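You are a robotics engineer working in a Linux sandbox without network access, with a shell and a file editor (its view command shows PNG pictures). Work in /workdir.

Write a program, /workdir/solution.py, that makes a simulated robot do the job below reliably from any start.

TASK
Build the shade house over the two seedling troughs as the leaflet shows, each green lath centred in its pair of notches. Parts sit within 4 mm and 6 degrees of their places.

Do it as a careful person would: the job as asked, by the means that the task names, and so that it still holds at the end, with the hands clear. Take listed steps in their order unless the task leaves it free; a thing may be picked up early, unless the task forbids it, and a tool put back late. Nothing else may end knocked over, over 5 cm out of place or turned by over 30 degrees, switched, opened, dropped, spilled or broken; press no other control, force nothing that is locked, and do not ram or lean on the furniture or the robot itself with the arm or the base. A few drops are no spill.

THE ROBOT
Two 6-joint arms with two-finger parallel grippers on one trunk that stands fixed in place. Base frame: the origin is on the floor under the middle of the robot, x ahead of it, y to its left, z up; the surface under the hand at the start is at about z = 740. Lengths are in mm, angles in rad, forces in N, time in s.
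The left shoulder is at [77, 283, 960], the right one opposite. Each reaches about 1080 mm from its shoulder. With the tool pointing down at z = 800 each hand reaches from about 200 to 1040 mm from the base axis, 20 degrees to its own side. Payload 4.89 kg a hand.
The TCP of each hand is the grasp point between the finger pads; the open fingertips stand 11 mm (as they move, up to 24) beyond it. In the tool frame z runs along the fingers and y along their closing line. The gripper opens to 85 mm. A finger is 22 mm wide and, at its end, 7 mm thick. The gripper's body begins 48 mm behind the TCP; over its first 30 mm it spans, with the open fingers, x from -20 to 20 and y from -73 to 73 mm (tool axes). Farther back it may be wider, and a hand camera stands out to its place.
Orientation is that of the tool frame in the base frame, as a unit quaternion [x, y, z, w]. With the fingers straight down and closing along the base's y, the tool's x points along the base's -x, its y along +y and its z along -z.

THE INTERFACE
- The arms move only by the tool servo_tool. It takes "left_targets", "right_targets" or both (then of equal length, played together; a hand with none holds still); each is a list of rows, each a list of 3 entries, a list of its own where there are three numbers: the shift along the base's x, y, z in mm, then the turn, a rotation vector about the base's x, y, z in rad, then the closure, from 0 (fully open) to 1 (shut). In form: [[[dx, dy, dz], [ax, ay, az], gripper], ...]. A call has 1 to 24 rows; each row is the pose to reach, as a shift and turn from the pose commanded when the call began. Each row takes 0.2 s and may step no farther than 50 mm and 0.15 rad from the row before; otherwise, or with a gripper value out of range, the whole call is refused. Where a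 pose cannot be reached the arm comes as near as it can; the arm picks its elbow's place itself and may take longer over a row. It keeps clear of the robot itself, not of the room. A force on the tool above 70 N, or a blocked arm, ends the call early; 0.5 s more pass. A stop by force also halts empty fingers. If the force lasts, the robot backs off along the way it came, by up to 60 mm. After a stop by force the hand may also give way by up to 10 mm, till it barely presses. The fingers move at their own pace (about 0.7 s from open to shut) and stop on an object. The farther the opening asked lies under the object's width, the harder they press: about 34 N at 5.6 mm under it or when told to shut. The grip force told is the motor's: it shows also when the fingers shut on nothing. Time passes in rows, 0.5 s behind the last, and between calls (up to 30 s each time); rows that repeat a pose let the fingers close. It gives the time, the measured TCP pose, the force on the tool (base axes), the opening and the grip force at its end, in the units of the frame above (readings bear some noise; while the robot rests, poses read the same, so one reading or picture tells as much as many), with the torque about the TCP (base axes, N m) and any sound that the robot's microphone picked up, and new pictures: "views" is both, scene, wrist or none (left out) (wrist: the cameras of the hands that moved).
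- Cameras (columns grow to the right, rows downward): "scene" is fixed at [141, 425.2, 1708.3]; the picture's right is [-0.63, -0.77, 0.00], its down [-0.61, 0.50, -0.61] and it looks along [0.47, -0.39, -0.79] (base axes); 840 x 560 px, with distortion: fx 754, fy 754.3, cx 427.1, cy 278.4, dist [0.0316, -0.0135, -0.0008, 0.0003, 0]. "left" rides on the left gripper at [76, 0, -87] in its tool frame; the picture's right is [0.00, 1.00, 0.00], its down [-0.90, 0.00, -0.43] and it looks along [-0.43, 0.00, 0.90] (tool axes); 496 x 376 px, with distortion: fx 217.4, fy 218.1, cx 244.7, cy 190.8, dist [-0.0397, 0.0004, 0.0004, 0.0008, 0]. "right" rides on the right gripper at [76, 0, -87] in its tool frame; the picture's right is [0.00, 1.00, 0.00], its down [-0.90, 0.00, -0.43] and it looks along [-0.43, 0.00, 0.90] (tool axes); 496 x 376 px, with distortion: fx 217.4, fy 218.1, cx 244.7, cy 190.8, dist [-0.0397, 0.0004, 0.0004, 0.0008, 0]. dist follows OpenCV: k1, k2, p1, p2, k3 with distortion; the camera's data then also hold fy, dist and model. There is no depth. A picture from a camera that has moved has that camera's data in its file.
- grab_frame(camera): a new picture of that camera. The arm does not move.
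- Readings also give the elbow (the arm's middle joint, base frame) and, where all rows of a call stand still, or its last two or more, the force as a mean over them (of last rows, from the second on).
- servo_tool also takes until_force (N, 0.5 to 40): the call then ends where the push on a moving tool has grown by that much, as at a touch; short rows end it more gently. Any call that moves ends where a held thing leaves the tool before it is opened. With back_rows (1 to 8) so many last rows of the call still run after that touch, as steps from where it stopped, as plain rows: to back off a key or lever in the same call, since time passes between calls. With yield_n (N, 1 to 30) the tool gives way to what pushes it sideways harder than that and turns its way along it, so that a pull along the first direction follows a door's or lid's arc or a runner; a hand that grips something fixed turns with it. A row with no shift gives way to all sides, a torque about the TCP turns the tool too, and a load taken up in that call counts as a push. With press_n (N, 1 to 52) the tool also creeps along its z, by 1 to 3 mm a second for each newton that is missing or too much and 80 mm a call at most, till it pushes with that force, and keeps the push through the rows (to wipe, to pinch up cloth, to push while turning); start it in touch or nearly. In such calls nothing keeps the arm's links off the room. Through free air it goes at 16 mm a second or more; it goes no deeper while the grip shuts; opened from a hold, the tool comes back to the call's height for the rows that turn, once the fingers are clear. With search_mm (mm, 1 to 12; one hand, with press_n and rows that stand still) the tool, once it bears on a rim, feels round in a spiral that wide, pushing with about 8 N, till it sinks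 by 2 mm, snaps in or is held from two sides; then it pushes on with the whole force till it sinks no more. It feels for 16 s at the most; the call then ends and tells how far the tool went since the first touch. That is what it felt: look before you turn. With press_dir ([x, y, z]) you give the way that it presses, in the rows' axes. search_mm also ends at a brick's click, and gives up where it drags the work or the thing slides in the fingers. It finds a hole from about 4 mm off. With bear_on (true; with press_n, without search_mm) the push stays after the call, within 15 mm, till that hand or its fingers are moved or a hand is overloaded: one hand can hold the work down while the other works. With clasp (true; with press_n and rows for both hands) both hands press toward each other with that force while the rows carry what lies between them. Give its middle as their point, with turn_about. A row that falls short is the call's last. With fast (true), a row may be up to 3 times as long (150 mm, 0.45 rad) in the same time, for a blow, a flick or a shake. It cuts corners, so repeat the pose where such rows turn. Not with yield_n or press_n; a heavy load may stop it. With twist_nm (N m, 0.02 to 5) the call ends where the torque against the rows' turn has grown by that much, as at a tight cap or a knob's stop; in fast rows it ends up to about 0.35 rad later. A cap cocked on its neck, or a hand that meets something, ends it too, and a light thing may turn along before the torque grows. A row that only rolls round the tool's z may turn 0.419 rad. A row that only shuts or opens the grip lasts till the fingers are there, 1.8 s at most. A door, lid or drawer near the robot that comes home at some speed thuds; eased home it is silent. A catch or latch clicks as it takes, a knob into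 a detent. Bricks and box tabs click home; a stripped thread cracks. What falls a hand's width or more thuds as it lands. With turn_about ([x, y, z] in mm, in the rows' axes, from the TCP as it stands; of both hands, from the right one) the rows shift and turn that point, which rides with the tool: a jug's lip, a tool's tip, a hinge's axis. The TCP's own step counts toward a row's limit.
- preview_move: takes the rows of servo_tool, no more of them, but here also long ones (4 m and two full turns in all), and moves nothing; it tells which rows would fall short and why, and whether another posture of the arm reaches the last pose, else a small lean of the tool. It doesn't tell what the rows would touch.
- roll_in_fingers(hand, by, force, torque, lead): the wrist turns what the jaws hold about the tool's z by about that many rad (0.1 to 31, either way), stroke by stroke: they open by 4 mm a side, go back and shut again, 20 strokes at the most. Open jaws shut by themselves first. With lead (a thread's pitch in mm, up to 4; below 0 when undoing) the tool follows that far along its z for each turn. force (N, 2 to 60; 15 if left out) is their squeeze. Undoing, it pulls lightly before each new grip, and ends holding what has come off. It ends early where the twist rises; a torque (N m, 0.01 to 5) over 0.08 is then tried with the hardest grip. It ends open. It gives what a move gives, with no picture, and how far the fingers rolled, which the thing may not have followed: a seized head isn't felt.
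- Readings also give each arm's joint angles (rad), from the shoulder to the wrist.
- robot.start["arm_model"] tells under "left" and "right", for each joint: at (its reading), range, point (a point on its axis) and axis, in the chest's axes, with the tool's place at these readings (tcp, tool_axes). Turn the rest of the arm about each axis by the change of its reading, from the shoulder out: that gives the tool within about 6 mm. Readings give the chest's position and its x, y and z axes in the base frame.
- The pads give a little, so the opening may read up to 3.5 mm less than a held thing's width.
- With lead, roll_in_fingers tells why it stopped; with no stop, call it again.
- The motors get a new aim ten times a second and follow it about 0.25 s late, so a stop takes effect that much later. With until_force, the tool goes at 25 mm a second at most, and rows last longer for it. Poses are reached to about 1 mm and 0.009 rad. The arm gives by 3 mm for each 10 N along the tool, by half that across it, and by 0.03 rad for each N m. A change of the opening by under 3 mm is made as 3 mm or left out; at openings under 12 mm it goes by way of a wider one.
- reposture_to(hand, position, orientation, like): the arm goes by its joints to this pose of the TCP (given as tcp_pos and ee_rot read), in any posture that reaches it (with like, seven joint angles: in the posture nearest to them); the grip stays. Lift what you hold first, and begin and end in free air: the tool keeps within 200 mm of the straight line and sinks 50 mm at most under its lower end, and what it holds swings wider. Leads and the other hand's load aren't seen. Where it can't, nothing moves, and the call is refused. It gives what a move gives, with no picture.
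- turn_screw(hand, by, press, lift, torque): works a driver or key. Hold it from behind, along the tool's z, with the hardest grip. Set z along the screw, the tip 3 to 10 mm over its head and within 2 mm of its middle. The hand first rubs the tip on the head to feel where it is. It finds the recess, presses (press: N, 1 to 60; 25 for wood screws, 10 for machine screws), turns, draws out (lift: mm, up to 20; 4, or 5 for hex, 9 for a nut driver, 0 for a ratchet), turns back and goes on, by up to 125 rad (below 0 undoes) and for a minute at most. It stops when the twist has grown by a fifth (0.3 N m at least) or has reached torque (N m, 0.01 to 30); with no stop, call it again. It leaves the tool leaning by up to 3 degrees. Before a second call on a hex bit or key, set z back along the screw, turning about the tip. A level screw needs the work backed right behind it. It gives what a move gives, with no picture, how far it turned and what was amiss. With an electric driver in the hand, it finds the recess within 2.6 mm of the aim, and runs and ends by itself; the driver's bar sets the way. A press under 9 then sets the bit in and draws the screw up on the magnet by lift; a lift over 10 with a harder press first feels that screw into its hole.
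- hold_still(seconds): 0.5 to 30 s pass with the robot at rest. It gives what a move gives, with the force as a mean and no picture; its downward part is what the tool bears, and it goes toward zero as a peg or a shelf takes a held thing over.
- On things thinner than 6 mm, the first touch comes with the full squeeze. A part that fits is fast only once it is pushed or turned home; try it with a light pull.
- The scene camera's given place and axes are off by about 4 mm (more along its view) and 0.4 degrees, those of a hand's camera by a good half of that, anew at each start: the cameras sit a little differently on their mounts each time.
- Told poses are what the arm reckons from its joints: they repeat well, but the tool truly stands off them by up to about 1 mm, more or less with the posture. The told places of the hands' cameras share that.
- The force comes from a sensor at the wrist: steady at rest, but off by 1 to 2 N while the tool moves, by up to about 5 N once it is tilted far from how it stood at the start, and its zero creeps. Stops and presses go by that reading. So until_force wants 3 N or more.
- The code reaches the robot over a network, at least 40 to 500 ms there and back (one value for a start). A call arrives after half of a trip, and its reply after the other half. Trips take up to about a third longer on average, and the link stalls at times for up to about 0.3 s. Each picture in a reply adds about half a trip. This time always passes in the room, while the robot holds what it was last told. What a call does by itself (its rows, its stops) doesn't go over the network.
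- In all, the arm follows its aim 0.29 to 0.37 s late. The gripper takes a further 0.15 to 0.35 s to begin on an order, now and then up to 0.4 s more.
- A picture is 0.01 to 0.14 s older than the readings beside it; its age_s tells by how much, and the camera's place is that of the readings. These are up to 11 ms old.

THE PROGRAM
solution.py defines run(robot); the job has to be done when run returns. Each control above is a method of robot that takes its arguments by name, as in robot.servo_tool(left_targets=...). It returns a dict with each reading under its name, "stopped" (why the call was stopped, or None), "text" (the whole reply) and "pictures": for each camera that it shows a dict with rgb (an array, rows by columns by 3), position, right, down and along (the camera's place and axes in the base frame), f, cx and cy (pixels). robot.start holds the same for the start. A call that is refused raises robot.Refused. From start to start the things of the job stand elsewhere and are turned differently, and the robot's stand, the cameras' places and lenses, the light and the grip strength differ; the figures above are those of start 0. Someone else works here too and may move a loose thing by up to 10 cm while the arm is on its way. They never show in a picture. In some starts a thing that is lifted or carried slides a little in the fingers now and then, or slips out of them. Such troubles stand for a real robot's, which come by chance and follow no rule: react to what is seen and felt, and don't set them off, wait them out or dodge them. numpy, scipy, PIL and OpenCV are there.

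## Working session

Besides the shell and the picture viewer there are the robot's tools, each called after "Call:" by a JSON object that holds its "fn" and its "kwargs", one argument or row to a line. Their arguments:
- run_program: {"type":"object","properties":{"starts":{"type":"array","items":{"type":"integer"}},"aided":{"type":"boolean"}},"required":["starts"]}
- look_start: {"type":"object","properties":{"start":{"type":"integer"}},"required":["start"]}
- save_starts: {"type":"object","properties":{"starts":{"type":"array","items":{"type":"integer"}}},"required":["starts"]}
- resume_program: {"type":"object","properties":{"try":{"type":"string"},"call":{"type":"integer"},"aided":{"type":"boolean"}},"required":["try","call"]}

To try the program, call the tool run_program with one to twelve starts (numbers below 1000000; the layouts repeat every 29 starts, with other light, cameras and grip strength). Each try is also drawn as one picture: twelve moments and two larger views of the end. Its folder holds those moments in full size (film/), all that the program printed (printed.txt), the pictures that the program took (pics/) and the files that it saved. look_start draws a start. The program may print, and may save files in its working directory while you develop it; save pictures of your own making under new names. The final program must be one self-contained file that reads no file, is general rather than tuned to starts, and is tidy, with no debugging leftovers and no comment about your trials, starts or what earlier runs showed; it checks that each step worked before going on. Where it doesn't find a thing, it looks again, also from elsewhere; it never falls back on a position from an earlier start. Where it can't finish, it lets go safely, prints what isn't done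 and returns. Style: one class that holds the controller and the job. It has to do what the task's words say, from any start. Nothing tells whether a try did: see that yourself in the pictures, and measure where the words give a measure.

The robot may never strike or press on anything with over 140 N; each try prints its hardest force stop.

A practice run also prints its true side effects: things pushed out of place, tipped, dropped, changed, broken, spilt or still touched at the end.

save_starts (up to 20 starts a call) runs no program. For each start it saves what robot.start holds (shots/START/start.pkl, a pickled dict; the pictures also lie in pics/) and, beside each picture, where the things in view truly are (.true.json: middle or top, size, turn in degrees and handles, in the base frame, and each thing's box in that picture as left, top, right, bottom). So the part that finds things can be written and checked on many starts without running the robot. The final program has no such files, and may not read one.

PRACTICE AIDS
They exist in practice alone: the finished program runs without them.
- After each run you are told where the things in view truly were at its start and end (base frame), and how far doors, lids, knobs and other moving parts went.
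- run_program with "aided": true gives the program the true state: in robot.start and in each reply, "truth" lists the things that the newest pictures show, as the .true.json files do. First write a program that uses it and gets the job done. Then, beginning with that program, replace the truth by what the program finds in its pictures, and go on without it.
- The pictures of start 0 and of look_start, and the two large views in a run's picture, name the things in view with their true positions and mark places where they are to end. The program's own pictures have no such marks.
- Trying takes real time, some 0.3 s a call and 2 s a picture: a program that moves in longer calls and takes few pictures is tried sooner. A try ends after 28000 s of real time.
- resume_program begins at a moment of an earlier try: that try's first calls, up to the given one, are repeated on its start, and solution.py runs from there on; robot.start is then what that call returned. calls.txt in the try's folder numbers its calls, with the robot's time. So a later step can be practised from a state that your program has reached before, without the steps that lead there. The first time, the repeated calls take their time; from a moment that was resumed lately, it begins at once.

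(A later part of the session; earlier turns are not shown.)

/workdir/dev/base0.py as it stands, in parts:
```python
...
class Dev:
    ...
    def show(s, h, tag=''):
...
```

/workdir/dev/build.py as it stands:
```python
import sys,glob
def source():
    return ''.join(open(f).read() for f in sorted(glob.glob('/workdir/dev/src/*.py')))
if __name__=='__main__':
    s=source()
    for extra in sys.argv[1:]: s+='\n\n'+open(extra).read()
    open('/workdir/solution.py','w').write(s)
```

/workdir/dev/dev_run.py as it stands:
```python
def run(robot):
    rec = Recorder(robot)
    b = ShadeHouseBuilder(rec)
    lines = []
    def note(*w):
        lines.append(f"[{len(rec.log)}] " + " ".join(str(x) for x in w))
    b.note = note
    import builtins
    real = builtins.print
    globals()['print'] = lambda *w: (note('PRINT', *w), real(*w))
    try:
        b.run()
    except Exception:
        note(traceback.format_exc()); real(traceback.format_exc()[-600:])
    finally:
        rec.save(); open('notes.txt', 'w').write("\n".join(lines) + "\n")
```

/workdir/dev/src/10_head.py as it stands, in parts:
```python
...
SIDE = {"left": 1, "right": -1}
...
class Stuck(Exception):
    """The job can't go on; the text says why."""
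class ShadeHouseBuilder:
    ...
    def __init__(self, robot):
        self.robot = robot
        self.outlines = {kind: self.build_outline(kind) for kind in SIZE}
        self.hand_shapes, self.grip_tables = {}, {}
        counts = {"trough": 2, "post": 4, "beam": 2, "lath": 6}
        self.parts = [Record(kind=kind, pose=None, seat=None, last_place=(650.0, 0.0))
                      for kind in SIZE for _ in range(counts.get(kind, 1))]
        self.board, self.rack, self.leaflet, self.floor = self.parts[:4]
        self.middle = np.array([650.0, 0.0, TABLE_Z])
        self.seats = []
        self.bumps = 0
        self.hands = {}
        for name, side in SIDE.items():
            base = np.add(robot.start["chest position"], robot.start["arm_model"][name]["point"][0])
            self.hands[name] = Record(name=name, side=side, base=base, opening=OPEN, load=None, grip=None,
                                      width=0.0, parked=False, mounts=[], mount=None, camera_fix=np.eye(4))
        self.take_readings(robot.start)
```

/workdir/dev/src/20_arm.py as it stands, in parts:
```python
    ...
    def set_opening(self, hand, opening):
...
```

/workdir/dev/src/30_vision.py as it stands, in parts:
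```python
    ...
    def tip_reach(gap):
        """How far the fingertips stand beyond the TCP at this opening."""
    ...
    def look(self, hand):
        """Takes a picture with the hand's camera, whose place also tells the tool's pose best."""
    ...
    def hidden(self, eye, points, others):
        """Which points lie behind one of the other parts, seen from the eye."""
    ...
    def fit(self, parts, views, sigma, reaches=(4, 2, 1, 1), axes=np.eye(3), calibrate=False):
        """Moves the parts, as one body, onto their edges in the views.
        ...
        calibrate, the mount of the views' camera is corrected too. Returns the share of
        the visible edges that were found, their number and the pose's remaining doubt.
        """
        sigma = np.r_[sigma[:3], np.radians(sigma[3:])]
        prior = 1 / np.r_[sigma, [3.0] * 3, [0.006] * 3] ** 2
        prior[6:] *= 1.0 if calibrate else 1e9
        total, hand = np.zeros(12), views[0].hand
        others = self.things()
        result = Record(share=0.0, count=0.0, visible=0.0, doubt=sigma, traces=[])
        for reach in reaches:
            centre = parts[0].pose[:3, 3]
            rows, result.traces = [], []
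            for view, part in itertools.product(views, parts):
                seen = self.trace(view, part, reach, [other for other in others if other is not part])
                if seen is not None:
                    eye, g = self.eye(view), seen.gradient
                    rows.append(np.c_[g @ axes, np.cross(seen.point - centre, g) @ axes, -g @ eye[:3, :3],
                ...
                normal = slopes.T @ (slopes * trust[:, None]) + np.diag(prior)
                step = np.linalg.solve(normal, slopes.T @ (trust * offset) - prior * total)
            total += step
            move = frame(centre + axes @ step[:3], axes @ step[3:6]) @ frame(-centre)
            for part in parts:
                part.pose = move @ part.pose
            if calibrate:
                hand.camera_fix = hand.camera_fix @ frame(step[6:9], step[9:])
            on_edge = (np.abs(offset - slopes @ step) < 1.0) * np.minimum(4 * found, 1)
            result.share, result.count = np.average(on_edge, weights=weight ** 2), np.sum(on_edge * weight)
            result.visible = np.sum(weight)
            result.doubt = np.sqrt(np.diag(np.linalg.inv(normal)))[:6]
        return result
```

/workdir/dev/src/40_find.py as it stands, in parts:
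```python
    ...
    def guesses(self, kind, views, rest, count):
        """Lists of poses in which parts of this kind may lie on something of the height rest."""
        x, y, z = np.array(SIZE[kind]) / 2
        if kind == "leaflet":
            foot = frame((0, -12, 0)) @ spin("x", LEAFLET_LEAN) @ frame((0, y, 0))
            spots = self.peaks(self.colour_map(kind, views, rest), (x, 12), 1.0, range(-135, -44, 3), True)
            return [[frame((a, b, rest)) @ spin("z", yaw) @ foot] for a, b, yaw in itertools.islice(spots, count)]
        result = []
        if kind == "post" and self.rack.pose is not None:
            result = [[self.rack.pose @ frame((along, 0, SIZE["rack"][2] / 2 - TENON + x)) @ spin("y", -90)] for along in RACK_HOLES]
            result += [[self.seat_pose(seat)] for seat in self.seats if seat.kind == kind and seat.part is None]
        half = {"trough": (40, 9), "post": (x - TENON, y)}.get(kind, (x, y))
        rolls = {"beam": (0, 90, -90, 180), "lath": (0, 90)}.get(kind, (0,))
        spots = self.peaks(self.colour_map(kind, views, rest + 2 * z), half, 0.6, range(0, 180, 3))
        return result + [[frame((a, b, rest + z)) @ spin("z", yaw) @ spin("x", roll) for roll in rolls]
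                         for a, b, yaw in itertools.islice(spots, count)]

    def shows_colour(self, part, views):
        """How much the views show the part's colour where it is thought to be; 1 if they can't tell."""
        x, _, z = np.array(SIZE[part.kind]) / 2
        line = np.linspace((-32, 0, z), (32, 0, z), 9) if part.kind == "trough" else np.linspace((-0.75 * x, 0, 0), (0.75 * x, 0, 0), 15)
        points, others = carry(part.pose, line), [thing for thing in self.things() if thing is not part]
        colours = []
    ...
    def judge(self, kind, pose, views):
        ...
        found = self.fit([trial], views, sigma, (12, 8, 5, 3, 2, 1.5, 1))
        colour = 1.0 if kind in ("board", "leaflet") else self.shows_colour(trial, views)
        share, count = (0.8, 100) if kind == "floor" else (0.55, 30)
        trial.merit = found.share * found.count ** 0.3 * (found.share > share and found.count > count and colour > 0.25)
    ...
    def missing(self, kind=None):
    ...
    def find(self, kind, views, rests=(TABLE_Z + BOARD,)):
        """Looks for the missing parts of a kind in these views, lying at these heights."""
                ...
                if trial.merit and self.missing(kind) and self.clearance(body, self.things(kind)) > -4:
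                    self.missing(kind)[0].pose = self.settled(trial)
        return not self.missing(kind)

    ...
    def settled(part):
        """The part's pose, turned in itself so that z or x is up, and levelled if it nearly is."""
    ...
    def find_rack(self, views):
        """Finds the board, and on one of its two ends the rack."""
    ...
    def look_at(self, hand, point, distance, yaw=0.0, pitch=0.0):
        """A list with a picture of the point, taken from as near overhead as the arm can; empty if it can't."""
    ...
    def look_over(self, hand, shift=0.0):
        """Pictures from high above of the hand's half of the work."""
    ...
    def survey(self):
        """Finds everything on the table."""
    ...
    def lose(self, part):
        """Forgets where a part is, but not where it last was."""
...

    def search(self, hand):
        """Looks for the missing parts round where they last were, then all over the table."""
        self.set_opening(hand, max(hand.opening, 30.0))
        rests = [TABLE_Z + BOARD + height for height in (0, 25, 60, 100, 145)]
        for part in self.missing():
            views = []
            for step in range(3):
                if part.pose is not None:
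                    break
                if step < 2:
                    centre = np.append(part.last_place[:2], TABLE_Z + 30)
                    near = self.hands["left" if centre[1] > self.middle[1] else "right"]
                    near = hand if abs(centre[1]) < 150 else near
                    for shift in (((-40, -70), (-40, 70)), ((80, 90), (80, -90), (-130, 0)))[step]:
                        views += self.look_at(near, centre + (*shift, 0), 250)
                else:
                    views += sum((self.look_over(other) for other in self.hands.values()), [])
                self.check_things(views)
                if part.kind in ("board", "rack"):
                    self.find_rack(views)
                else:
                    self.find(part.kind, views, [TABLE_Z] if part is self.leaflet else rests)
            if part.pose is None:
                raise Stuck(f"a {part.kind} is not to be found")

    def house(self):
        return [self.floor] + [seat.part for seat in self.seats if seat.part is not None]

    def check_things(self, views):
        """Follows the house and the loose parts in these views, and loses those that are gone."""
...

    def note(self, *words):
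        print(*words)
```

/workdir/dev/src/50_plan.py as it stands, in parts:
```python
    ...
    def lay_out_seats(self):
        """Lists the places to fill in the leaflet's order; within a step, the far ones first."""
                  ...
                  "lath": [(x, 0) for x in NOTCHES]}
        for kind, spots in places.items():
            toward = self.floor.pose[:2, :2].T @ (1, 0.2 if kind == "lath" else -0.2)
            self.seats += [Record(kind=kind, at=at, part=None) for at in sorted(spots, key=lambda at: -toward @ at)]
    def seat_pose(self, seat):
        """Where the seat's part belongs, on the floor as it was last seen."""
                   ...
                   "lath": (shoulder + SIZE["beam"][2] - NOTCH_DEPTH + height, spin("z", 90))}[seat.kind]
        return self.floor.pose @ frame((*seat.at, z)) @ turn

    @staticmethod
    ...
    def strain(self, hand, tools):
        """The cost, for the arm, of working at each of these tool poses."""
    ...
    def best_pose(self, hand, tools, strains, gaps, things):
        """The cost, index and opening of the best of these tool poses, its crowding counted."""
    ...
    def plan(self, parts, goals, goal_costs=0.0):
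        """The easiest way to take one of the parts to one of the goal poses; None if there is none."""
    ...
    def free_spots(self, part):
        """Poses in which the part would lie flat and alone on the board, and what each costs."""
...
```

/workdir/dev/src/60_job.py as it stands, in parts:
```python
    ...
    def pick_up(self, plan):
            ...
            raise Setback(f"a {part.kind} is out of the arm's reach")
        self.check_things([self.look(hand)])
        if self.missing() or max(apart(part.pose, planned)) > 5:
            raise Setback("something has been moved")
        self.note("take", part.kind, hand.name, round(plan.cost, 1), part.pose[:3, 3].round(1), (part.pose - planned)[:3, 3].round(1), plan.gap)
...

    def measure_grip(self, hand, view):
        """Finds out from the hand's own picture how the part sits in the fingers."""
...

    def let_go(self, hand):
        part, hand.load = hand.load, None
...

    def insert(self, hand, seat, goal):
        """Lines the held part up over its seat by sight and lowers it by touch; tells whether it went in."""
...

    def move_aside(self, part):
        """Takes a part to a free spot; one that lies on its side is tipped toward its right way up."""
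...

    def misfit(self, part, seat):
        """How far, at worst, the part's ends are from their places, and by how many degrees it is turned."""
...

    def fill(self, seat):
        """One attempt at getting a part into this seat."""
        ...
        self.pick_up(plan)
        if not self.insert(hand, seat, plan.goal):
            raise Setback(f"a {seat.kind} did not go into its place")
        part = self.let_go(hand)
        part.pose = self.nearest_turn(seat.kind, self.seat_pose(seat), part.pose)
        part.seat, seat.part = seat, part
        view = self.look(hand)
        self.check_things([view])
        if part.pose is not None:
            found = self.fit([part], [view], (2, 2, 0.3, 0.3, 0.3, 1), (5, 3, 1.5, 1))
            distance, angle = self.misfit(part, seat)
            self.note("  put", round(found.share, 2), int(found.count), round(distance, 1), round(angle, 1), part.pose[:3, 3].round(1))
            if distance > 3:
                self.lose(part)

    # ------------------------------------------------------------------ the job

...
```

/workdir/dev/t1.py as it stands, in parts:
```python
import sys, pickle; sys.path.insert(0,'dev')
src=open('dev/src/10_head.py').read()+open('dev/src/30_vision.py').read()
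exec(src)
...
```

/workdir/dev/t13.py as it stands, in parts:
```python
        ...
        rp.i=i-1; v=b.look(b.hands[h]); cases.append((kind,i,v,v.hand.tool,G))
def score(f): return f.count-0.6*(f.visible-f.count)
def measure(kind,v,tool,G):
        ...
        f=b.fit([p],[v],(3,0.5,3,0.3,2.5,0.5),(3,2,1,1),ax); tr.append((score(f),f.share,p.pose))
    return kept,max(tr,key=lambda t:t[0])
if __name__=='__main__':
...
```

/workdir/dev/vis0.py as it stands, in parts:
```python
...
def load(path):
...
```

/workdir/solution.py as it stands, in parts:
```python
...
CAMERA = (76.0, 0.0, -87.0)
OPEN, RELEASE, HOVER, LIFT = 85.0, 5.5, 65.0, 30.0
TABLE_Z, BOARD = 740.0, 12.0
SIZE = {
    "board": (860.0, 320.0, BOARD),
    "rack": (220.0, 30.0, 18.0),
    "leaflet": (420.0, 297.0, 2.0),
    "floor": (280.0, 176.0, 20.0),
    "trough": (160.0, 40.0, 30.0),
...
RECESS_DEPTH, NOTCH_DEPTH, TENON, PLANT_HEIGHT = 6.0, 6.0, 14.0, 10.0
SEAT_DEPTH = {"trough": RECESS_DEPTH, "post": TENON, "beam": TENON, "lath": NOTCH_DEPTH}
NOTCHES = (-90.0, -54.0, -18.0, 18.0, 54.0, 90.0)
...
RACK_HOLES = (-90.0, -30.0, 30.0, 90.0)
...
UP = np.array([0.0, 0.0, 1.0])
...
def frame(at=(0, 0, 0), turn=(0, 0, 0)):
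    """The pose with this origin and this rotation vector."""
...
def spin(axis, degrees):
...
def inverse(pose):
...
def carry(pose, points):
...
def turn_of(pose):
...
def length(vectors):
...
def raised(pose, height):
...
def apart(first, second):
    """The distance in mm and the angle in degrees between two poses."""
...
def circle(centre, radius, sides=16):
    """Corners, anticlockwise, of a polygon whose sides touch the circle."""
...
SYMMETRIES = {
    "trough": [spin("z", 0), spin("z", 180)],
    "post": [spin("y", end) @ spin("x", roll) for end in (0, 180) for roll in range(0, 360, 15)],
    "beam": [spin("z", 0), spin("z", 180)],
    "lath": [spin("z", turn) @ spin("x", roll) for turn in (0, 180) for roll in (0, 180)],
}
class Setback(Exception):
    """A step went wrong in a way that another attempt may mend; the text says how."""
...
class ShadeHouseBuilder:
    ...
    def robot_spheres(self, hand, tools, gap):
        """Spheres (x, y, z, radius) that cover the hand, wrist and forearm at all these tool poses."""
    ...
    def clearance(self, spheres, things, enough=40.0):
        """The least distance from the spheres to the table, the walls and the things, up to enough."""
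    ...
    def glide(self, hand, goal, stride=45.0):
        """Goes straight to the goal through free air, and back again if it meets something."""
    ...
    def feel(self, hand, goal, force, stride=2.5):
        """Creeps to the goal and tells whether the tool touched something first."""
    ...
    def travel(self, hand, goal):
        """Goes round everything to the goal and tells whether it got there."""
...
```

```bash
cd /workdir && python - <<'E'
p='dev/src/30_vision.py'; s=open(p).read()
s=s.replace('''            on_edge = (np.abs(offset - slopes @ step) < 1.0) * np.minimum(4 * found, 1)
''','''            miss, sharp = np.abs(offset - slopes @ step), np.minimum(4 * found, 1)
            on_edge = (miss < 1.0) * sharp
            result.score = weight @ (1.5 * sharp * np.exp(-0.5 * (miss / 0.6) ** 2) - 0.5)
''')
s=s.replace("result = Record(share=0.0, count=0.0, visible=0.0,","result = Record(share=0.0, count=0.0, visible=0.0, score=0.0,")
open(p,'w').write(s)
p='dev/t13.py'; s=open(p).read()
s=s.replace("def score(f): return f.count-0.6*(f.visible-f.count)","def score(f): return f.score")
s=s.replace("    return kept,max(tr,key=lambda t:t[0])","""    t2=[]
    for _,_,p.pose in sorted(tr,key=lambda t:-t[0])[:5]:
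        for _ in range(2): f=b.fit([p],[v],(5,0.5,5,0.3,5,0.5),(1.5,1),ax)
        t2.append((score(f),f.share,p.pose))
    return kept,max(t2,key=lambda t:t[0])""")
open(p,'w').write(s)
E
time python dev/t13.py
```

```text
post 118 | kept 23 (0.79) e0.4 best 23 e0.8 | kept 12 (0.60) e3.6 best 23 e0.8 | kept 7 (0.50) e5.3 best 23 e0.8 | kept -2 (0.32) e8.0 best 23 e0.8
post 121 | kept 17 (0.69) e0.3 best 17 e1.3 | kept 14 (0.62) e3.1 best 16 e1.3 | kept -1 (0.28) e5.2 best 17 e1.2 | kept -4 (0.28) e7.7 best 17 e1.2
post 124 | kept 20 (0.78) e0.3 best 21 e0.8 | kept 10 (0.56) e3.0 best 21 e0.7 | kept 14 (0.65) e6.0 best 21 e0.7 | kept -2 (0.36) e7.9 best 21 e25.6
post 168 | kept 18 (0.78) e0.2 best 20 e6.6 | kept 2 (0.42) e2.8 best 20 e6.6 | kept 18 (0.74) e6.4 best 20 e6.6 | kept -1 (0.37) e10.2 best 20 e6.6
post 187 | kept 19 (0.78) e0.7 best 19 e6.3 | kept 3 (0.46) e3.4 best 19 e6.3 | kept 19 (0.76) e6.3 best 19 e6.3 | kept -2 (0.34) e10.0 best 19 e6.3
post 190 | kept 21 (0.85) e0.3 best 22 e0.8 | kept 7 (0.53) e2.9 best 22 e0.7 | kept 13 (0.65) e6.5 best 22 e0.8 | kept -5 (0.33) e10.0 best 22 e0.8
post 288 | kept 20 (0.84) e0.6 best 24 e6.3 | kept 5 (0.50) e2.9 best 24 e6.3 | kept 20 (0.79) e5.9 best 24 e6.3 | kept -4 (0.25) e8.9 best 24 e6.3
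post 384 | kept 23 (0.90) e0.4 best 24 e1.0 | kept 5 (0.46) e3.2 best 23 e1.0 | kept 16 (0.79) e6.9 best 24 e1.0 | kept -3 (0.32) e10.2 best 24 e1.0
post 402 | kept 12 (0.64) e0.4 best 14 e2.8 | kept 5 (0.56) e2.9 best 14 e2.8 | kept 8 (0.58) e6.0 best 14 e2.8 | kept 4 (0.35) e9.1 best 14 e2.8
beam 421 | kept 44 (0.81) e1.3 best 44 e2.7 | kept 21 (0.54) e2.4 best 44 e2.7 | kept 13 (0.54) e10.1 best 44 e2.7 | kept -13 (0.24) e18.1 best 45 e2.7
beam 440 | kept 50 (0.85) e0.8 best 52 e1.2 | kept 20 (0.53) e2.7 best 52 e1.2 | kept 23 (0.69) e6.8 best 52 e1.2 | kept -13 (0.22) e17.9 best 52 e1.2
lath 462 | kept 29 (0.95) e0.5 best 34 e2.6 | kept 24 (0.87) e3.0 best 34 e2.5 | kept 23 (0.82) e6.1 best 34 e2.3 | kept 8 (0.62) e9.4 best 34 e1.8
lath 514 | kept 29 (0.95) e0.2 best 31 e1.2 | kept 19 (0.73) e3.0 best 30 e0.9 | kept 23 (0.82) e5.9 best 31 e1.3 | kept 6 (0.57) e9.7 best 31 e1.2
lath 533 | kept 27 (0.92) e0.4 best 29 e1.6 | kept 23 (0.84) e3.0 best 31 e1.4 | kept 23 (0.85) e5.9 best 30 e1.5 | kept 8 (0.63) e9.8 best 29 e1.7
lath 572 | kept 29 (0.89) e0.3 best 31 e0.8 | kept 21 (0.80) e3.0 best 30 e0.9 | kept 23 (0.87) e5.7 best 31 e0.9 | kept 5 (0.56) e9.4 best 31 e0.9
lath 621 | kept 33 (1.00) e0.3 best 33 e0.5 | kept 23 (0.85) e3.0 best 33 e0.5 | kept 19 (0.78) e5.9 best 33 e0.5 | kept 8 (0.58) e8.5 best 33 e0.5
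real	0m31.775s
user	0m32.243s
sys	0m0.224s
```

```bash
cd /workdir && python - <<'E'
p='dev/src/30_vision.py'; s=open(p).read()
s=s.rstrip('\n')+'''

    def refit(self, part, views, firm, loose, starts=(), axes=np.eye(3), bias=0.12):
        """Fits the part where it is thought to be, unless it fits clearly better somewhere else.

        Tried are the given starts and shifts along the part's length. firm and loose are the
        sigmas for a part that has stayed and for one that has moved.
        """
        starts = [part.pose @ frame((shift, 0, 0)) for shift in range(-105, 106, 7)] + list(starts)
        best = self.fit([part], views, firm, (1.5, 1, 1), axes)
        best.score, pose, trials = best.score + bias * best.visible, part.pose, []
        for part.pose in starts:
            trials.append((self.fit([part], views, np.multiply(loose, 0.7), (4, 2, 1), axes).score, part.pose))
        for _, part.pose in sorted(trials, key=lambda trial: -trial[0])[:4]:
            found = [self.fit([part], views, loose, (1.5, 1), axes) for _ in range(2)][-1]
            if found.score > best.score:
                best, pose = found, part.pose
        part.pose = pose
        return best

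'''
open(p,'w').write(s)

p='dev/src/40_find.py'; s=open(p).read()
s=s.replace('''        result = []
        if kind == "post" and self.rack.pose is not None:
            result = [[self.rack.pose @ frame((along, 0, SIZE["rack"][2] / 2 - TENON + x)) @ spin("y", -90)] for along in RACK_HOLES]
            result += [[self.seat_pose(seat)] for seat in self.seats if seat.kind == kind and seat.part is None]
''','''        result = [[self.seat_pose(seat)] for seat in self.seats if seat.kind == kind and seat.part is None]
        if kind == "post" and self.rack.pose is not None:
            standing = frame((0, 0, SIZE["rack"][2] / 2 - TENON + x)) @ spin("y", -90)
            result += [[self.rack.pose @ frame((along, 0, 0)) @ standing] for along in RACK_HOLES]
''')
s=s.replace('''        x, _, z = np.array(SIZE[part.kind]) / 2
        line = np.linspace((-32, 0, z), (32, 0, z), 9) if part.kind == "trough" else np.linspace((-0.75 * x, 0, 0), (0.75 * x, 0, 0), 15)
''','''        if part.kind in ("board", "leaflet") or abs(part.pose[2, 0]) > 0.99:
            return 1.0
        x, _, z = np.array(SIZE[part.kind]) / 2
        reach, height = (32, z) if part.kind == "trough" else (0.75 * x, 0)
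        line = np.linspace((-reach, 0, height), (reach, 0, height), 15)
''')
s=s.replace('''        colour = 1.0 if kind in ("board", "leaflet") else self.shows_colour(trial, views)
''','''        colour = self.shows_colour(trial, views)
''')
s=s.replace('''                    self.missing(kind)[0].pose = self.settled(trial)
''','''                    if kind in SYMMETRIES:
                        self.refit(trial, views, (1, 1, 1, 1, 1, 1), (5, 5, 5, 5, 5, 3))
                    part = self.missing(kind)[0]
                    part.pose = self.settled(trial)
                    self.note("found", kind, part.pose[:3, 3].round(1), part.pose[:3, 0].round(2), part.pose[:3, 2].round(2))
                    self.count_if_seated(part)
''')
old=s[s.index('    def check_things(self, views):'):s.index('    def note(self')]
new='''    def covered(self, part):
        """Whether the part is in its seat and later parts have been built over it."""
        later = {"trough": "lath", "post": "beam", "beam": "lath"}.get(part.kind)
        return part.seat is not None and any(seat.kind == later and seat.part for seat in self.seats)

    def check_things(self, views):
        """Follows the house and the parts in these views, and loses those that are gone."""
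        if self.floor.pose is not None:
            found = self.fit(self.house(), views, (1.5, 1.5, 0.5, 0.01, 0.01, 0.3))
            if found.visible > 40 and found.share < 0.35:
                self.note("  house lost", round(found.share, 2), int(found.visible))
                for part in self.house():
                    self.lose(part)
        held = [hand.load for hand in self.hands.values()]
        for part in self.things():
            if part.kind not in SYMMETRIES or any(part is load for load in held):
                continue
            before = part.pose
            if part.seat is None:
                found = self.fit([part], views, (2, 2, 0.2, 0.1, 0.1, 1), (5, 3, 1.5, 1))
            else:
                found = self.fit([part], views, (0.5, 0.5, 0.1, 0.05, 0.05, 0.1), (2, 1, 1))
            if found.visible > 15 and not self.covered(part):
                colour = self.shows_colour(part, views)
                if found.share < 0.5 or colour < 0.3:
                    self.note("  doubt", part.kind, before[:3, 3].round(), round(found.share, 2), int(found.visible), round(colour, 2))
                if found.share < (0.3 if colour > 0.2 else 0.65):
                    self.lose(part)
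                    continue
            if found.visible < 15 or found.share < 0.5 or (part.seat is not None and part.kind != "beam"):
                part.pose = before

'''
s=s.replace(old,new)
s=s.replace('''    def house(self):''','''    def count_if_seated(self, part):
        """Counts the part as built in if both its ends are where an empty seat wants them."""
        for seat in self.seats:
            if seat.kind == part.kind and seat.part is None:
                goal = self.nearest_turn(seat.kind, self.seat_pose(seat), part.pose)
                ends = np.outer((-0.4, 0.4), (SIZE[part.kind][0], 0, 0))
                misfit = length(carry(part.pose, ends) - carry(goal, ends)).max()
                if misfit < 8:
                    self.note("  misfit", (carry(part.pose, ends) - carry(goal, ends)).ravel().round(1), round(apart(part.pose, goal)[1], 1))
                if misfit < 2.6 and apart(part.pose, goal)[1] < 4.5:
                    part.seat, seat.part = seat, part

    def house(self):''')
open(p,'w').write(s)

p='dev/src/50_plan.py'; s=open(p).read()
s=s.replace('''        return self.floor.pose @ frame((*seat.at, z)) @ turn
''','''        pose = self.floor.pose @ frame((*seat.at, z)) @ turn
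        beams = [part for part in self.house() if part.kind == "beam"]
        if seat.kind == "lath" and len(beams) == 2:
            notches = [carry(inverse(pose) @ beam.pose, np.outer(NOTCHES, (1, 0, 0))) for beam in beams]
            first, second = (row[np.abs(row[:, 1]).argmin()] for row in notches)
            yaw = np.arctan((second[1] - first[1]) / (second[0] - first[0]))
            pose = pose @ frame((0, (first[1] + second[1]) / 2, 0), yaw * UP)
        return pose

    @staticmethod
    def nearest_turn(kind, goal, pose):
        """The goal, turned as the part's shape allows so that it is nearest to this pose."""
        goal = min((goal @ turn for turn in SYMMETRIES[kind]), key=lambda turned: apart(turned, pose)[1])
        if kind == "post":
            goal = goal @ frame(turn=(turn_of(inverse(goal) @ pose)[0], 0, 0))
        return goal
''')
open(p,'w').write(s)

p='dev/src/60_job.py'; s=open(p).read()
s=s.replace('''        self.check_things([self.look(hand)])
        if self.missing() or max(apart(part.pose, planned)) > 5:
''','''        views = [self.look(hand)]
        self.check_things(views)
        if not self.missing():
            self.refit(part, views, (0.7, 0.7, 0.2, 0.1, 0.1, 0.5), (4, 4, 1, 1, 1, 2))
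        if self.missing() or max(apart(part.pose, planned)) > 5:
            self.note("  moved", part.kind, planned[:3, 3].round(1), None if part.pose is None else part.pose[:3, 3].round(1))
''')
old=s[s.index('    def measure_grip('):s.index('    def let_go(')]
new='''    def measure_grip(self, hand, view, bias):
        """Finds out from the hand's own picture how the part sits in the fingers."""
        part, tool = hand.load, hand.tool
        expected = part.pose = tool @ inverse(hand.grip)
        pads, roll = tool @ frame((0, 0, self.tip_reach(hand.width) - 8)), 3.0 if part.kind == "trough" else 0.3
        starts = [pads @ spin("y", pitch) @ inverse(pads) @ expected @ frame((shift, 0, 0))
                  for shift in (-7, 0, 7) for pitch in range(-40, 41, 4)]
        found = self.refit(part, [view], (0.8, 0.4, 0.8, roll, 0.5, 0.3), (5, 0.5, 5, roll, 5, 0.5), starts, tool[:3, :3], bias)
        change = inverse(tool) @ part.pose @ inverse(expected) @ tool
        self.note("  grip", round(found.share, 2), int(found.count), (tool[:3, :3].T @ (part.pose - expected)[:3, 3]).round(1), np.degrees(turn_of(change)).round(1))
        if found.share < 0.45 or found.count < 12:
            part.pose = expected
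            raise Setback(f"it does not show how a {part.kind} sits in the fingers")
        hand.grip = inverse(part.pose) @ tool

    def show_against_board(self, hand, tool):
        """Goes to the nearest pose about this one from which the held post's foot shows against the dark board."""
        others = [thing for thing in self.things() if thing is not hand.load and thing.kind != "lath"]
        for shift in np.vstack([circle((0, 0), distance, 12) for distance in (35, 60, 90, 130, 180)]):
            place = frame((*shift, 20)) @ tool
            foot = min(carry(place @ inverse(hand.grip), np.outer((-60, 60), (1, 0, 0))), key=lambda end: end[2])
            eye = carry(place, np.array(CAMERA))
            rays = np.c_[circle(foot[:2], 16, 8), np.full(8, foot[2])] - eye
            ground = eye + rays * (TABLE_Z + BOARD + 2 - eye[2]) / rays[:, 2:]
            inside = np.abs(carry(inverse(self.board.pose), ground)) < np.add(SIZE["board"], 10) / 2
            if inside.all() and not self.hidden(eye, ground, others).any() and self.travel(hand, place):
                return

'''
s=s.replace(old,new)
old=s[s.index('    def insert('):s.index('    def move_aside(')]
new='''    def line_up(self, hand, seat, goal, bias):
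        """The tool pose that puts the held part into its seat, as pictures from just above it show."""
        part, height = hand.load, SEAT_DEPTH[seat.kind] + 18
        for _ in range(3):
            if seat.kind == "post":
                self.show_against_board(hand, raised(goal @ hand.grip, height))
                self.measure_grip(hand, self.look(hand), bias)
                goal = self.nearest_turn(seat.kind, goal, part.pose)
            if not self.travel(hand, raised(goal @ hand.grip, height)):
                raise Setback(f"the seat of a {seat.kind} is out of the arm's reach")
            view = self.look(hand)
            self.check_things([view])
            if self.floor.pose is None:
                raise Setback("the house has been moved")
            self.measure_grip(hand, view, 0.25 if seat.kind == "post" else bias)
            goal = self.nearest_turn(seat.kind, self.seat_pose(seat), part.pose)
            tool = goal @ hand.grip
            distance, angle = apart(raised(tool, hand.tool[2, 3] - tool[2, 3]), hand.tool)
            self.note("  off", (tool - hand.tool)[:3, 3].round(1), round(angle, 1))
            if distance < 4 and angle < 2.5:
                break
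        return tool

    def insert(self, hand, seat, goal):
        """Lines the held part up over its seat by sight and lowers it by touch."""
        depth = SEAT_DEPTH[seat.kind]
        for attempt, nudge in enumerate(((0, 0), (0, 0), (0, 1.3), (0, -1.3), (1.3, 0), (-1.3, 0))):
            tool = self.line_up(hand, seat, goal, 0.0 if attempt else 0.12)
            goal, tool = tool @ inverse(hand.grip), frame((*nudge, 0)) @ tool
            things = [thing for thing in self.things() if thing is not hand.load]
            if self.clearance(self.robot_spheres(hand, [tool], hand.width + RELEASE), things, 0.0) < -2.5:
                raise Setback(f"a {seat.kind} has slid too far in the fingers")
            self.glide(hand, raised(tool, depth + 4))
            for force in (4.0, 8.0):
                touched = self.feel(hand, raised(tool, -5), force)
                short = hand.tool[2, 3] - tool[2, 3]
                self.note("  felt", touched, round(short, 1), (hand.tool - tool)[:2, 3].round(1))
                if short < 1.2:
                    return
            self.glide(hand, raised(tool, depth + 18), 10.0)
        raise Setback(f"a {seat.kind} did not go into its place")

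    def set_aside(self, hand):
        """Lays the held part down, as flat as the grip allows, on a free spot or else right below the hand."""
        part, tools, slopes = hand.load, [], []
        others = [thing for thing in self.things() if thing is not part]
        turns = SYMMETRIES[part.kind][::2] if part.kind == "post" else SYMMETRIES[part.kind]
        for spot, turn, slope in itertools.product(self.free_spots(part), turns, (0, -15, 15, -30, 30)):
            lift = SIZE[part.kind][0] / 2 * abs(np.sin(np.radians(slope)))
            tools.append(raised(spot, lift) @ spin("y", slope) @ turn @ hand.grip)
            slopes.append(abs(slope))
        if tools:
            strains = self.strain(hand, np.array(tools)) + slopes
            _, index, _ = self.best_pose(hand, tools, strains, [(hand.width + RELEASE, 0.0)], others)
            if index is not None:
                self.travel(hand, raised(tools[index], LIFT))
        self.feel(hand, raised(hand.tool, TABLE_Z - hand.tool[2, 3]), 4.0, 4.0)
        self.lose(self.let_go(hand))

'''
s=s.replace(old,new)
old=s[s.index('    def misfit('):s.index('    def fill(')]
s=s.replace(old,'')
old=s[s.index('        if not self.insert(hand, seat, plan.goal):'):s.index('    # ------------------------------------------------------------------ the job')]
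new='''        self.insert(hand, seat, plan.goal)
        part = self.let_go(hand)
        part.pose = self.nearest_turn(seat.kind, self.seat_pose(seat), part.pose)
        views = [self.look(hand)]
        self.check_things(views)
        if part.pose is not None and self.floor.pose is not None:
            found = self.refit(part, views, (0.7, 0.7, 0.5, 0.5, 0.5, 0.5), (4, 4, 4, 3, 3, 2))
            self.note("  put", round(found.share, 2), int(found.count), part.pose[:3, 3].round(1))
            if found.share > 0.55:
                self.count_if_seated(part)
            if part.seat is None:
                self.lose(part)

'''
s=s.replace(old,new)
open(p,'w').write(s)
E
cat dev/src/60_job.py | sed -n 135,200p; python dev/build.py dev/rec.py dev/dev_run.py && python -c "import ast;ast.parse(open('solution.py').read())"
```

```text
                goals.append(raised(pose, sunk + height))
                costs.append(height / 3)
        plan = self.plan([part], goals, np.array(costs)) if goals else None
        if plan is None:
            raise Setback(f"there is no way to take a {part.kind}")
        self.pick_up(plan)
        hand = plan.hand
        if not self.travel(hand, raised(plan.goal @ hand.grip, LIFT)):
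            raise Setback("a free spot is out of the arm's reach")
        self.feel(hand, plan.goal @ hand.grip, 5.0, 4.0)
        self.lose(self.let_go(hand))

    def fill(self, seat):
        """One attempt at getting a part into this seat."""
        loose = [part for part in self.things(seat.kind) if part.seat is None]
        ready = [part for part in loose if self.lies_on(part) == 0]
        goals = [self.seat_pose(seat) @ turn for turn in SYMMETRIES[seat.kind][:24]]
        plan = self.plan(ready, goals)
        if plan is None:
            self.move_aside(min(loose, key=lambda part: self.lies_on(part) == 0))
            return
        hand = plan.hand
        self.pick_up(plan)
        self.insert(hand, seat, plan.goal)
        part = self.let_go(hand)
        part.pose = self.nearest_turn(seat.kind, self.seat_pose(seat), part.pose)
        views = [self.look(hand)]
        self.check_things(views)
        if part.pose is not None and self.floor.pose is not None:
            found = self.refit(part, views, (0.7, 0.7, 0.5, 0.5, 0.5, 0.5), (4, 4, 4, 3, 3, 2))
            self.note("  put", round(found.share, 2), int(found.count), part.pose[:3, 3].round(1))
            if found.share > 0.55:
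                self.count_if_seated(part)
            if part.seat is None:
                self.lose(part)

    # ------------------------------------------------------------------ the job

    def build(self):
        self.survey()
        self.lay_out_seats()
        hand, setbacks = self.hands["right"], 0
        for _ in range(60):
            try:
                for hand in self.hands.values():
                    if hand.load is not None:
                        self.set_aside(hand)
                hand = min(self.hands.values(), key=lambda hand: hand.parked)
                self.search(hand)
                empty = [seat for seat in self.seats if seat.part is None]
                if not empty:
                    return
                self.fill(empty[0])
            except Setback as setback:
                print("Trying again:", setback)
                setbacks += 1
                if setbacks > 15:
                    break
        raise Stuck("too many attempts have failed")

    def run(self):
        try:
            self.build()
        except (Stuck, Setback, self.robot.Refused) as reason:
            print("Stopping:", reason)
        for hand in self.hands.values():
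```

```bash
cd /workdir && python - <<'E'
p='dev/src/40_find.py'; s=open(p).read()
old=s[s.index('    def search(self, hand):'):s.index('    def count_if_seated(')]
new='''    def search(self, hand):
        """Looks for a missing part round where it last was, then all over the table."""
        self.set_opening(hand, max(hand.opening, 30.0))
        part, views = self.missing()[0], []
        centre = np.append(part.last_place[:2], TABLE_Z + 30)
        near = hand if abs(centre[1]) < 150 else self.hands["left" if centre[1] > 0 else "right"]
        for shifts in (((-40, -70), (-40, 70)), ((80, 90), (80, -90), (-130, 0)), ()):
            for shift in shifts:
                views += self.look_at(near, centre + (*shift, 0), 250)
            for other in () if shifts else self.hands.values():
                views += self.look_over(other)
            self.check_things(views)
            if part is self.board or part is self.rack:
                self.find_rack(views)
            elif part is self.leaflet:
                self.find("leaflet", views, [TABLE_Z])
            else:
                self.find(part.kind, views, [TABLE_Z + BOARD + height for height in (0, 25, 60, 100, 145)])
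            if part.pose is not None:
                return
        raise Stuck(f"a {part.kind} is not to be found")

'''
s=s.replace(old,new)
s=s.replace('''                    self.count_if_seated(part)
''','''                    if part is self.floor:
                        self.lay_out_seats()
                    self.count_if_seated(part)
''')
s=s.replace('''        result = [[self.seat_pose(seat)] for seat in self.seats if seat.kind == kind and seat.part is None]
''','''        seats = self.seats if self.floor.pose is not None else []
        result = [[self.seat_pose(seat)] for seat in seats if seat.kind == kind and seat.part is None]
''')
s=s.replace('''        for seat in self.seats:
            if seat.kind == part.kind and seat.part is None:
''','''        for seat in self.seats if self.floor.pose is not None else []:
            if seat.kind == part.kind and seat.part is None:
''')
open(p,'w').write(s)
p='dev/src/50_plan.py'; s=open(p).read()
s=s.replace('''        for kind, spots in places.items():
''','''        self.seats = []
        for kind, spots in places.items():
''')
open(p,'w').write(s)
p='dev/src/60_job.py'; s=open(p).read()
s=s.replace('''        self.survey()
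        self.lay_out_seats()
''','''        self.survey()
''')
s=s.replace('''                hand = min(self.hands.values(), key=lambda hand: hand.parked)
                self.search(hand)
                empty = [seat for seat in self.seats if seat.part is None]
                if not empty:
                    return
                self.fill(empty[0])
''','''                hand = min(self.hands.values(), key=lambda hand: hand.parked)
                empty = [seat for seat in self.seats if seat.part is None]
                if self.missing():
                    self.search(hand)
                elif empty:
                    self.fill(empty[0])
                else:
                    return
''')
open(p,'w').write(s)
E
cat > dev/events.py <<'E'
from util import *
def tool_of(r,h): return frame(r[h+'_tcp_pos'],Rotation.from_quat(r[h+'_ee_rot']).as_rotvec())
def things(r):
    tr=r.get('truth') or []
    return tr.get('things',tr) if isinstance(tr,dict) else tr
def events(run):
  log=pickle.load(open(run+'/rec.pkl','rb')); known=[]; last=log[0][2]; prev=None
  for i,(n,k,r) in enumerate(log):
    if n=='servo_tool':
        last=r
        if r['stopped'] and 'changed by as much' not in r['stopped']: print(i,'STOP',r['stopped'][:150])
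        snd=[l for l in r['text'].split('\n') if 'sound' in l.lower() or 'heard' in l.lower()]
        if snd: print(i,snd)
        if max(r['left_gripper_force'],r['right_gripper_force'])<8: prev=None
        continue
    held=None
    for h in SIDE:
        if last[h+'_gripper_force']>8 and last[h+'_finger_gap']>8 and things(r):
            T=tool_of(last,h); held=min(things(r),key=lambda t:length(np.array(t['centre'])-T[:3,3]))
            now=np.r_[carry(inverse(T),np.array(held['centre'],float)),held.get('tilt',0)]
            if prev is not None and length(now[:3]-prev[:3])>2 or (prev is None and 3<now[3]<177): print(i,'INHAND',held['name'],None if prev is None else prev.round(1),now.round(1))
            prev=now
    for t in things(r):
        if t is held: continue
        c=np.array(t['centre'],float)
        if not any(nm==t['name'] and length(c-x)<3 for nm,x in known):
            known.append((t['name'],c))
            if i>66 and not (abs(c[2]-{'trough':786,'post':827,'beam':891,'lath':899}.get(t['name'].split()[-1],0))<1.1): print(i,'NEW',t['name'],t['centre'],t.get('yaw'),t.get('tilt'))
if __name__=='__main__':
  for run in sys.argv[1:]: print('==',run); events(run)
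E
python dev/events.py runs/008_start0 | head -20; python dev/build.py dev/rec.py dev/dev_run.py; python dev/sim.py 0
```

```text
== runs/008_start0
98 INHAND seedling trough None [-0.4 -0.6 10.6  5. ]
239 NEW round post [560.0, -245.0, 772.0] -139.0 90
627 NEW green lath [680.0, -93.0, 903.0] -89.0 7
660 NEW green lath [666.0, -93.0, 902.0] -90.0 25
0 2s tL0.3@-0 tL0.3@-0 pL1.1/10,10@44 pL0.0@44 pL0.4@44 pL0.0@44 bL1.8@-56 bL1.8@-56 lR0.8@-16 lR0.4@-16 lR0.3@-16 lR0.2@-16 lR0.2@-16 lR1.7/10,10@-4
```

Call:
{"fn": "run_program", "kwargs": {
  "starts": [3,102,103,105],
  "aided": true
}}

```text
start 3: the program ran to its end; ended at 591 s after 378 calls; force stops 0; side effects: none; picture: runs/009_start3/film.png
truly, at the start (base frame, mm): seedling trough middle [431.0, 314.0, 772.0], turned 76.0 degrees; seedling trough middle [535.0, 298.0, 772.0], turned -90.0 degrees; round post middle [625.0, 388.0, 825.0], turned -90.0 degrees; round post middle [625.0, 328.0, 825.0], turned -90.0 degrees; round post middle [625.0, 268.0, 825.0], turned -90.0 degrees; round post middle [625.0, 208.0, 825.0], turned -90.0 degrees; notched beam middle [449.0, -2.0, 761.0], turned -90.0 degrees; notched beam middle [396.0, -2.0, 761.0], turned -90.0 degrees; green lath middle [545.0, -182.0, 757.0], turned -90.0 degrees; green lath middle [545.0, -226.0, 757.0], turned -90.0 degrees; green lath middle [545.0, -270.0, 757.0], turned -90.0 degrees; green lath middle [545.0, -314.0, 757.0], turned -90.0 degrees; green lath middle [545.0, -358.0, 757.0], turned -90.0 degrees; green lath middle [545.0, -402.0, 757.0], turned -90.0 degrees; shade house leaflet middle [852.0, 41.0, 873.0], turned -94.0 degrees; shade house floor middle [580.0, -2.0, 762.0], turned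 -90.0 degrees
truly, at the end (base frame, mm): seedling trough middle [618.0, -2.0, 786.0], turned -90.0 degrees; seedling trough middle [542.0, -2.0, 786.0], turned 90.0 degrees; round post middle [510.0, -124.0, 827.0], turned -150.0 degrees; round post middle [650.0, 120.0, 827.0], turned -106.0 degrees; round post middle [650.0, -124.0, 827.0], turned -119.0 degrees; round post middle [510.0, 120.0, 827.0], turned -104.0 degrees; notched beam middle [510.0, -2.0, 891.0], turned -90.0 degrees; notched beam middle [650.0, -2.0, 891.0], turned -90.0 degrees; green lath middle [580.0, -94.0, 899.0], turned -90.0 degrees; green lath middle [580.0, 17.0, 899.0], turned -90.0 degrees; green lath middle [579.0, 90.0, 899.0], turned -90.0 degrees; green lath middle [580.0, 53.0, 899.0], turned -90.0 degrees; green lath middle [580.0, -20.0, 899.0], turned -90.0 degrees; green lath middle [580.0, -57.0, 899.0], turned -90.0 degrees
The shade house is built.

start 102: the program ran to its end; ended at 624 s after 402 calls; force stops 0; side effects: none; picture: runs/009_start102/film.png
truly, at the start (base frame, mm): seedling trough middle [575.0, 221.0, 772.0], turned 56.0 degrees; seedling trough middle [717.0, 224.0, 772.0], turned 81.0 degrees; round post middle [775.0, 338.0, 825.0], turned -90.0 degrees; round post middle [775.0, 278.0, 825.0], turned -90.0 degrees; round post middle [775.0, 218.0, 825.0], turned -90.0 degrees; round post middle [775.0, 158.0, 825.0], turned -90.0 degrees; notched beam middle [599.0, -52.0, 761.0], turned -90.0 degrees; notched beam middle [546.0, -52.0, 761.0], turned -90.0 degrees; green lath middle [612.0, -223.0, 757.0], turned -88.0 degrees; green lath middle [695.0, -276.0, 757.0], turned -90.0 degrees; green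 lath middle [695.0, -320.0, 757.0], turned -90.0 degrees; green lath middle [695.0, -364.0, 757.0], turned -90.0 degrees; green lath middle [695.0, -408.0, 757.0], turned -90.0 degrees; green lath middle [692.0, -480.0, 757.0], turned -107.0 degrees; shade house floor middle [730.0, -52.0, 762.0], turned -90.0 degrees; black potting board middle [675.0, -52.0, 755.0], turned -90.0 degrees
truly, at the end (base frame, mm): seedling trough middle [768.0, -52.0, 786.0], turned -90.0 degrees; seedling trough middle [692.0, -52.0, 786.0], turned -90.0 degrees; round post middle [660.0, -174.0, 827.0], turned -132.0 degrees; round post middle [800.0, 70.0, 827.0], turned -106.0 degrees; round post middle [660.0, 70.0, 827.0], turned -118.0 degrees; round post middle [800.0, -174.0, 827.0], turned -107.0 degrees; notched beam middle [660.0, -52.0, 891.0], turned -90.0 degrees; notched beam middle [801.0, -52.0, 891.0], turned -90.0 degrees; green lath middle [730.0, -70.0, 899.0], turned -90.0 degrees; green lath middle [730.0, 3.0, 899.0], turned -90.0 degrees; green lath middle [730.0, -34.0, 899.0], turned -90.0 degrees; green lath middle [730.0, -107.0, 899.0], turned -90.0 degrees; green lath middle [730.0, -144.0, 899.0], turned -90.0 degrees; green lath middle [731.0, 40.0, 899.0], turned -90.0 degrees
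Trying again: a trough slipped out of the fingers
Trying again: the fingers did not close on a beam
The shade house is built.

start 103: the program ran to its end; ended at 633 s after 365 calls; force stops 0; side effects: none; picture: runs/009_start103/film.png
truly, at the start (base frame, mm): seedling trough middle [549.0, 333.0, 772.0], turned 66.0 degrees; seedling trough middle [682.0, 271.0, 772.0], turned 98.0 degrees; round post middle [775.0, 338.0, 825.0], turned -90.0 degrees; round post middle [775.0, 278.0, 825.0], turned -90.0 degrees; round post middle [775.0, 218.0, 825.0], turned -90.0 degrees; round post middle [775.0, 158.0, 825.0], turned -90.0 degrees; notched beam middle [599.0, -52.0, 761.0], turned -90.0 degrees; notched beam middle [546.0, -52.0, 761.0], turned -90.0 degrees; green lath middle [695.0, -232.0, 757.0], turned -90.0 degrees; green lath middle [695.0, -276.0, 757.0], turned -90.0 degrees; green lath middle [695.0, -320.0, 757.0], turned -90.0 degrees; green lath middle [695.0, -364.0, 757.0], turned -90.0 degrees; green lath middle [695.0, -408.0, 757.0], turned -90.0 degrees; green lath middle [695.0, -452.0, 757.0], turned -90.0 degrees; black potting board middle [675.0, -52.0, 755.0], turned -90.0 degrees; shade house floor middle [730.0, -52.0, 762.0], turned -90.0 degrees
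truly, at the end (base frame, mm): seedling trough middle [768.0, -52.0, 786.0], turned -90.0 degrees; seedling trough middle [692.0, -52.0, 786.0], turned 90.0 degrees; round post middle [660.0, -174.0, 827.0], turned -108.0 degrees; round post middle [800.0, 70.0, 827.0], turned -105.0 degrees; round post middle [660.0, 70.0, 827.0], turned -105.0 degrees; round post middle [800.0, -174.0, 827.0], turned -121.0 degrees; notched beam middle [660.0, -53.0, 891.0], turned -90.0 degrees; notched beam middle [800.0, -52.0, 891.0], turned -90.0 degrees; green lath middle [730.0, -145.0, 899.0], turned -90.0 degrees; green lath middle [729.0, -108.0, 899.0], turned -90.0 degrees; green lath middle [730.0, 40.0, 899.0], turned -90.0 degrees; green lath middle [730.0, 3.0, 899.0], turned -90.0 degrees; green lath middle [729.0, -34.0, 899.0], turned -90.0 degrees; green lath middle [730.0, -71.0, 899.0], turned -90.0 degrees
Trying again: the fingers met something beside a lath
The shade house is built.

start 105: the program ran to its end; ended at 555 s after 358 calls; force stops 0; side effects: none; picture: runs/009_start105/film.png
truly, at the start (base frame, mm): seedling trough middle [516.0, 366.0, 772.0], turned 16.0 degrees; seedling trough middle [584.0, 215.0, 772.0], turned -73.0 degrees; round post middle [675.0, 338.0, 825.0], turned -90.0 degrees; round post middle [675.0, 278.0, 825.0], turned -90.0 degrees; round post middle [675.0, 218.0, 825.0], turned -90.0 degrees; round post middle [675.0, 158.0, 825.0], turned -90.0 degrees; notched beam middle [499.0, -52.0, 761.0], turned -90.0 degrees; notched beam middle [436.0, -139.0, 761.0], turned -78.0 degrees; green lath middle [595.0, -232.0, 757.0], turned -90.0 degrees; green lath middle [595.0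, -276.0, 757.0], turned -90.0 degrees; green lath middle [595.0, -320.0, 757.0], turned -90.0 degrees; green lath middle [595.0, -364.0, 757.0], turned -90.0 degrees; green lath middle [595.0, -408.0, 757.0], turned -90.0 degrees; green lath middle [595.0, -452.0, 757.0], turned -90.0 degrees; shade house floor middle [630.0, -52.0, 762.0], turned -90.0 degrees; black potting board middle [575.0, -52.0, 755.0], turned -90.0 degrees
truly, at the end (base frame, mm): seedling trough middle [668.0, -52.0, 786.0], turned -90.0 degrees; seedling trough middle [592.0, -52.0, 786.0], turned -90.0 degrees; round post middle [560.0, -174.0, 827.0], turned -134.0 degrees; round post middle [700.0, -174.0, 827.0], turned -135.0 degrees; round post middle [560.0, 70.0, 827.0], turned -106.0 degrees; round post middle [700.0, 70.0, 827.0], turned -92.0 degrees; notched beam middle [560.0, -52.0, 891.0], turned -90.0 degrees; notched beam middle [700.0, -52.0, 891.0], turned -90.0 degrees; green lath middle [630.0, -144.0, 899.0], turned -90.0 degrees; green lath middle [630.0, 40.0, 899.0], turned -90.0 degrees; green lath middle [630.0, 3.0, 899.0], turned -90.0 degrees; green lath middle [630.0, -34.0, 899.0], turned -90.0 degrees; green lath middle [630.0, -70.0, 899.0], turned -90.0 degrees; green lath middle [629.0, -107.0, 899.0], turned -90.0 degrees
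Trying again: the fingers met something beside a beam
The shade house is built.
```

```bash
cd /workdir; python dev/events.py runs/009_*; for r in 102 103 105; do echo == $r; grep -B3 -A12 PRINT runs/009_start$r/notes.txt | grep -v judge | cut -c1-150 | head -50; done
```

```text
== runs/009_start102
81 STOP stopped in row 5 (left hand): the held thing left the tool; the commanded pose is now the measured one
86 NEW seedling trough [598.0, 194.0, 772.0] 39.0 0
271 NEW notched beam [594.0, 47.0, 761.0] -90.0 0
== runs/009_start103
249 NEW green lath [668.0, -263.0, 757.0] -90.0 0
338 INHAND green lath None [-16.6  -0.1  23.2   8. ]
== runs/009_start105
206 NEW notched beam [518.0, 43.0, 761.0] -90.0 0
== runs/009_start3
== 102
[70] found beam [545.7 -51.9 761.7] [ 0.  1. -0.] [0. 0. 1.]
[76] take trough left 0.8 [575.5 221.7 766.6] [0.6 1.  0.1] 51.0
[82] STOP stopped in row 5 (left hand): the held thing left the tool; the commanded pose is now the measured one
[82] PRINT Trying again: a trough slipped out of the fingers
[90] found trough [599.6 193.7 764.6] [0.77 0.64 0.  ] [-0.  0.  1.]
[94] take trough left 0.5 [598.3 194.1 766.6] [-1.3  0.4  2. ] 51.0
[103]   doubt beam [547. -51. 762.] 0.91 72 0.16
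[103]   grip 0.91 42 [ 0.3  0.3 -0. ] [ 2.6 -0.1  0.1]
[103]   off [ -1.8  -0.6 -24.8] 2.3
[105]   felt True 1.7 [-0.7 -0.2]
[106]   felt True 0.9 [-0.2 -0.2]
--
[259]   put 0.81 117 [800.5 -52.3 891.2]
[259]   misfit [-0.2 -0.2 -0.7  0.3 -0.2 -0.3] 0.2
[263] take beam right 1.9 [598.9 -52.1 761.1] [ 0.  -0.2  0. ] 33.0
[268] PRINT Trying again: the fingers did not close on a beam
--
[397]   felt True -0.9 [ 0.1 -0.1]
[401]   put 0.97 64 [ 729.7 -143.6  899.8]
[401]   misfit [-0.1 -0.3  0.  -0.1 -0.9 -0.5] 0.3
[403] PRINT The shade house is built.
== 103
[238]   put 0.8 134 [659.6 -53.5 890.9]
[238]   misfit [ 0.1 -0.3 -0.7  0.2 -0.3 -0.5] 0.0
[242] take lath right 0.3 [ 694.7 -276.6  756.9] [-0.  -0.2  0. ] 27.0
[245] PRINT Trying again: the fingers met something beside a lath
--
[360]   felt True -0.6 [0.2 0.2]
[364]   put 0.97 64 [ 729.5 -144.9  899.4]
[364]   misfit [-0.2 -0.4  0.2 -0.2 -1.3 -0.2] 0.4
[366] PRINT The shade house is built.
== 105
[196]   put 0.87 34 [560.5  69.6 826.8]
[196]   misfit [ 0.5 -0.5 -0.2  0.5 -0.2 -0.2] 0.2
[200] take beam left 1.8 [499.2 -52.  760.9] [ 0.  -0.3  0.1] 33.0
[203] PRINT Trying again: the fingers met something beside a beam
[210] found beam [518.6  42.8 761.5] [0. 1. 0.] [-0. -0.  1.]
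[214] take beam left 2.0 [ 436.3 -139.1  760.7] [-0.1  0.3  0.2] 33.0
--
[353]   felt True -0.5 [-0.1 -0.4]
[357]   put 0.89 59 [ 629.4 -143.9  899.1]
[357]   misfit [ 0.1 -0.3  0.2  0.1 -1.1 -0.3] 0.3
[359] PRINT The shade house is built.
```

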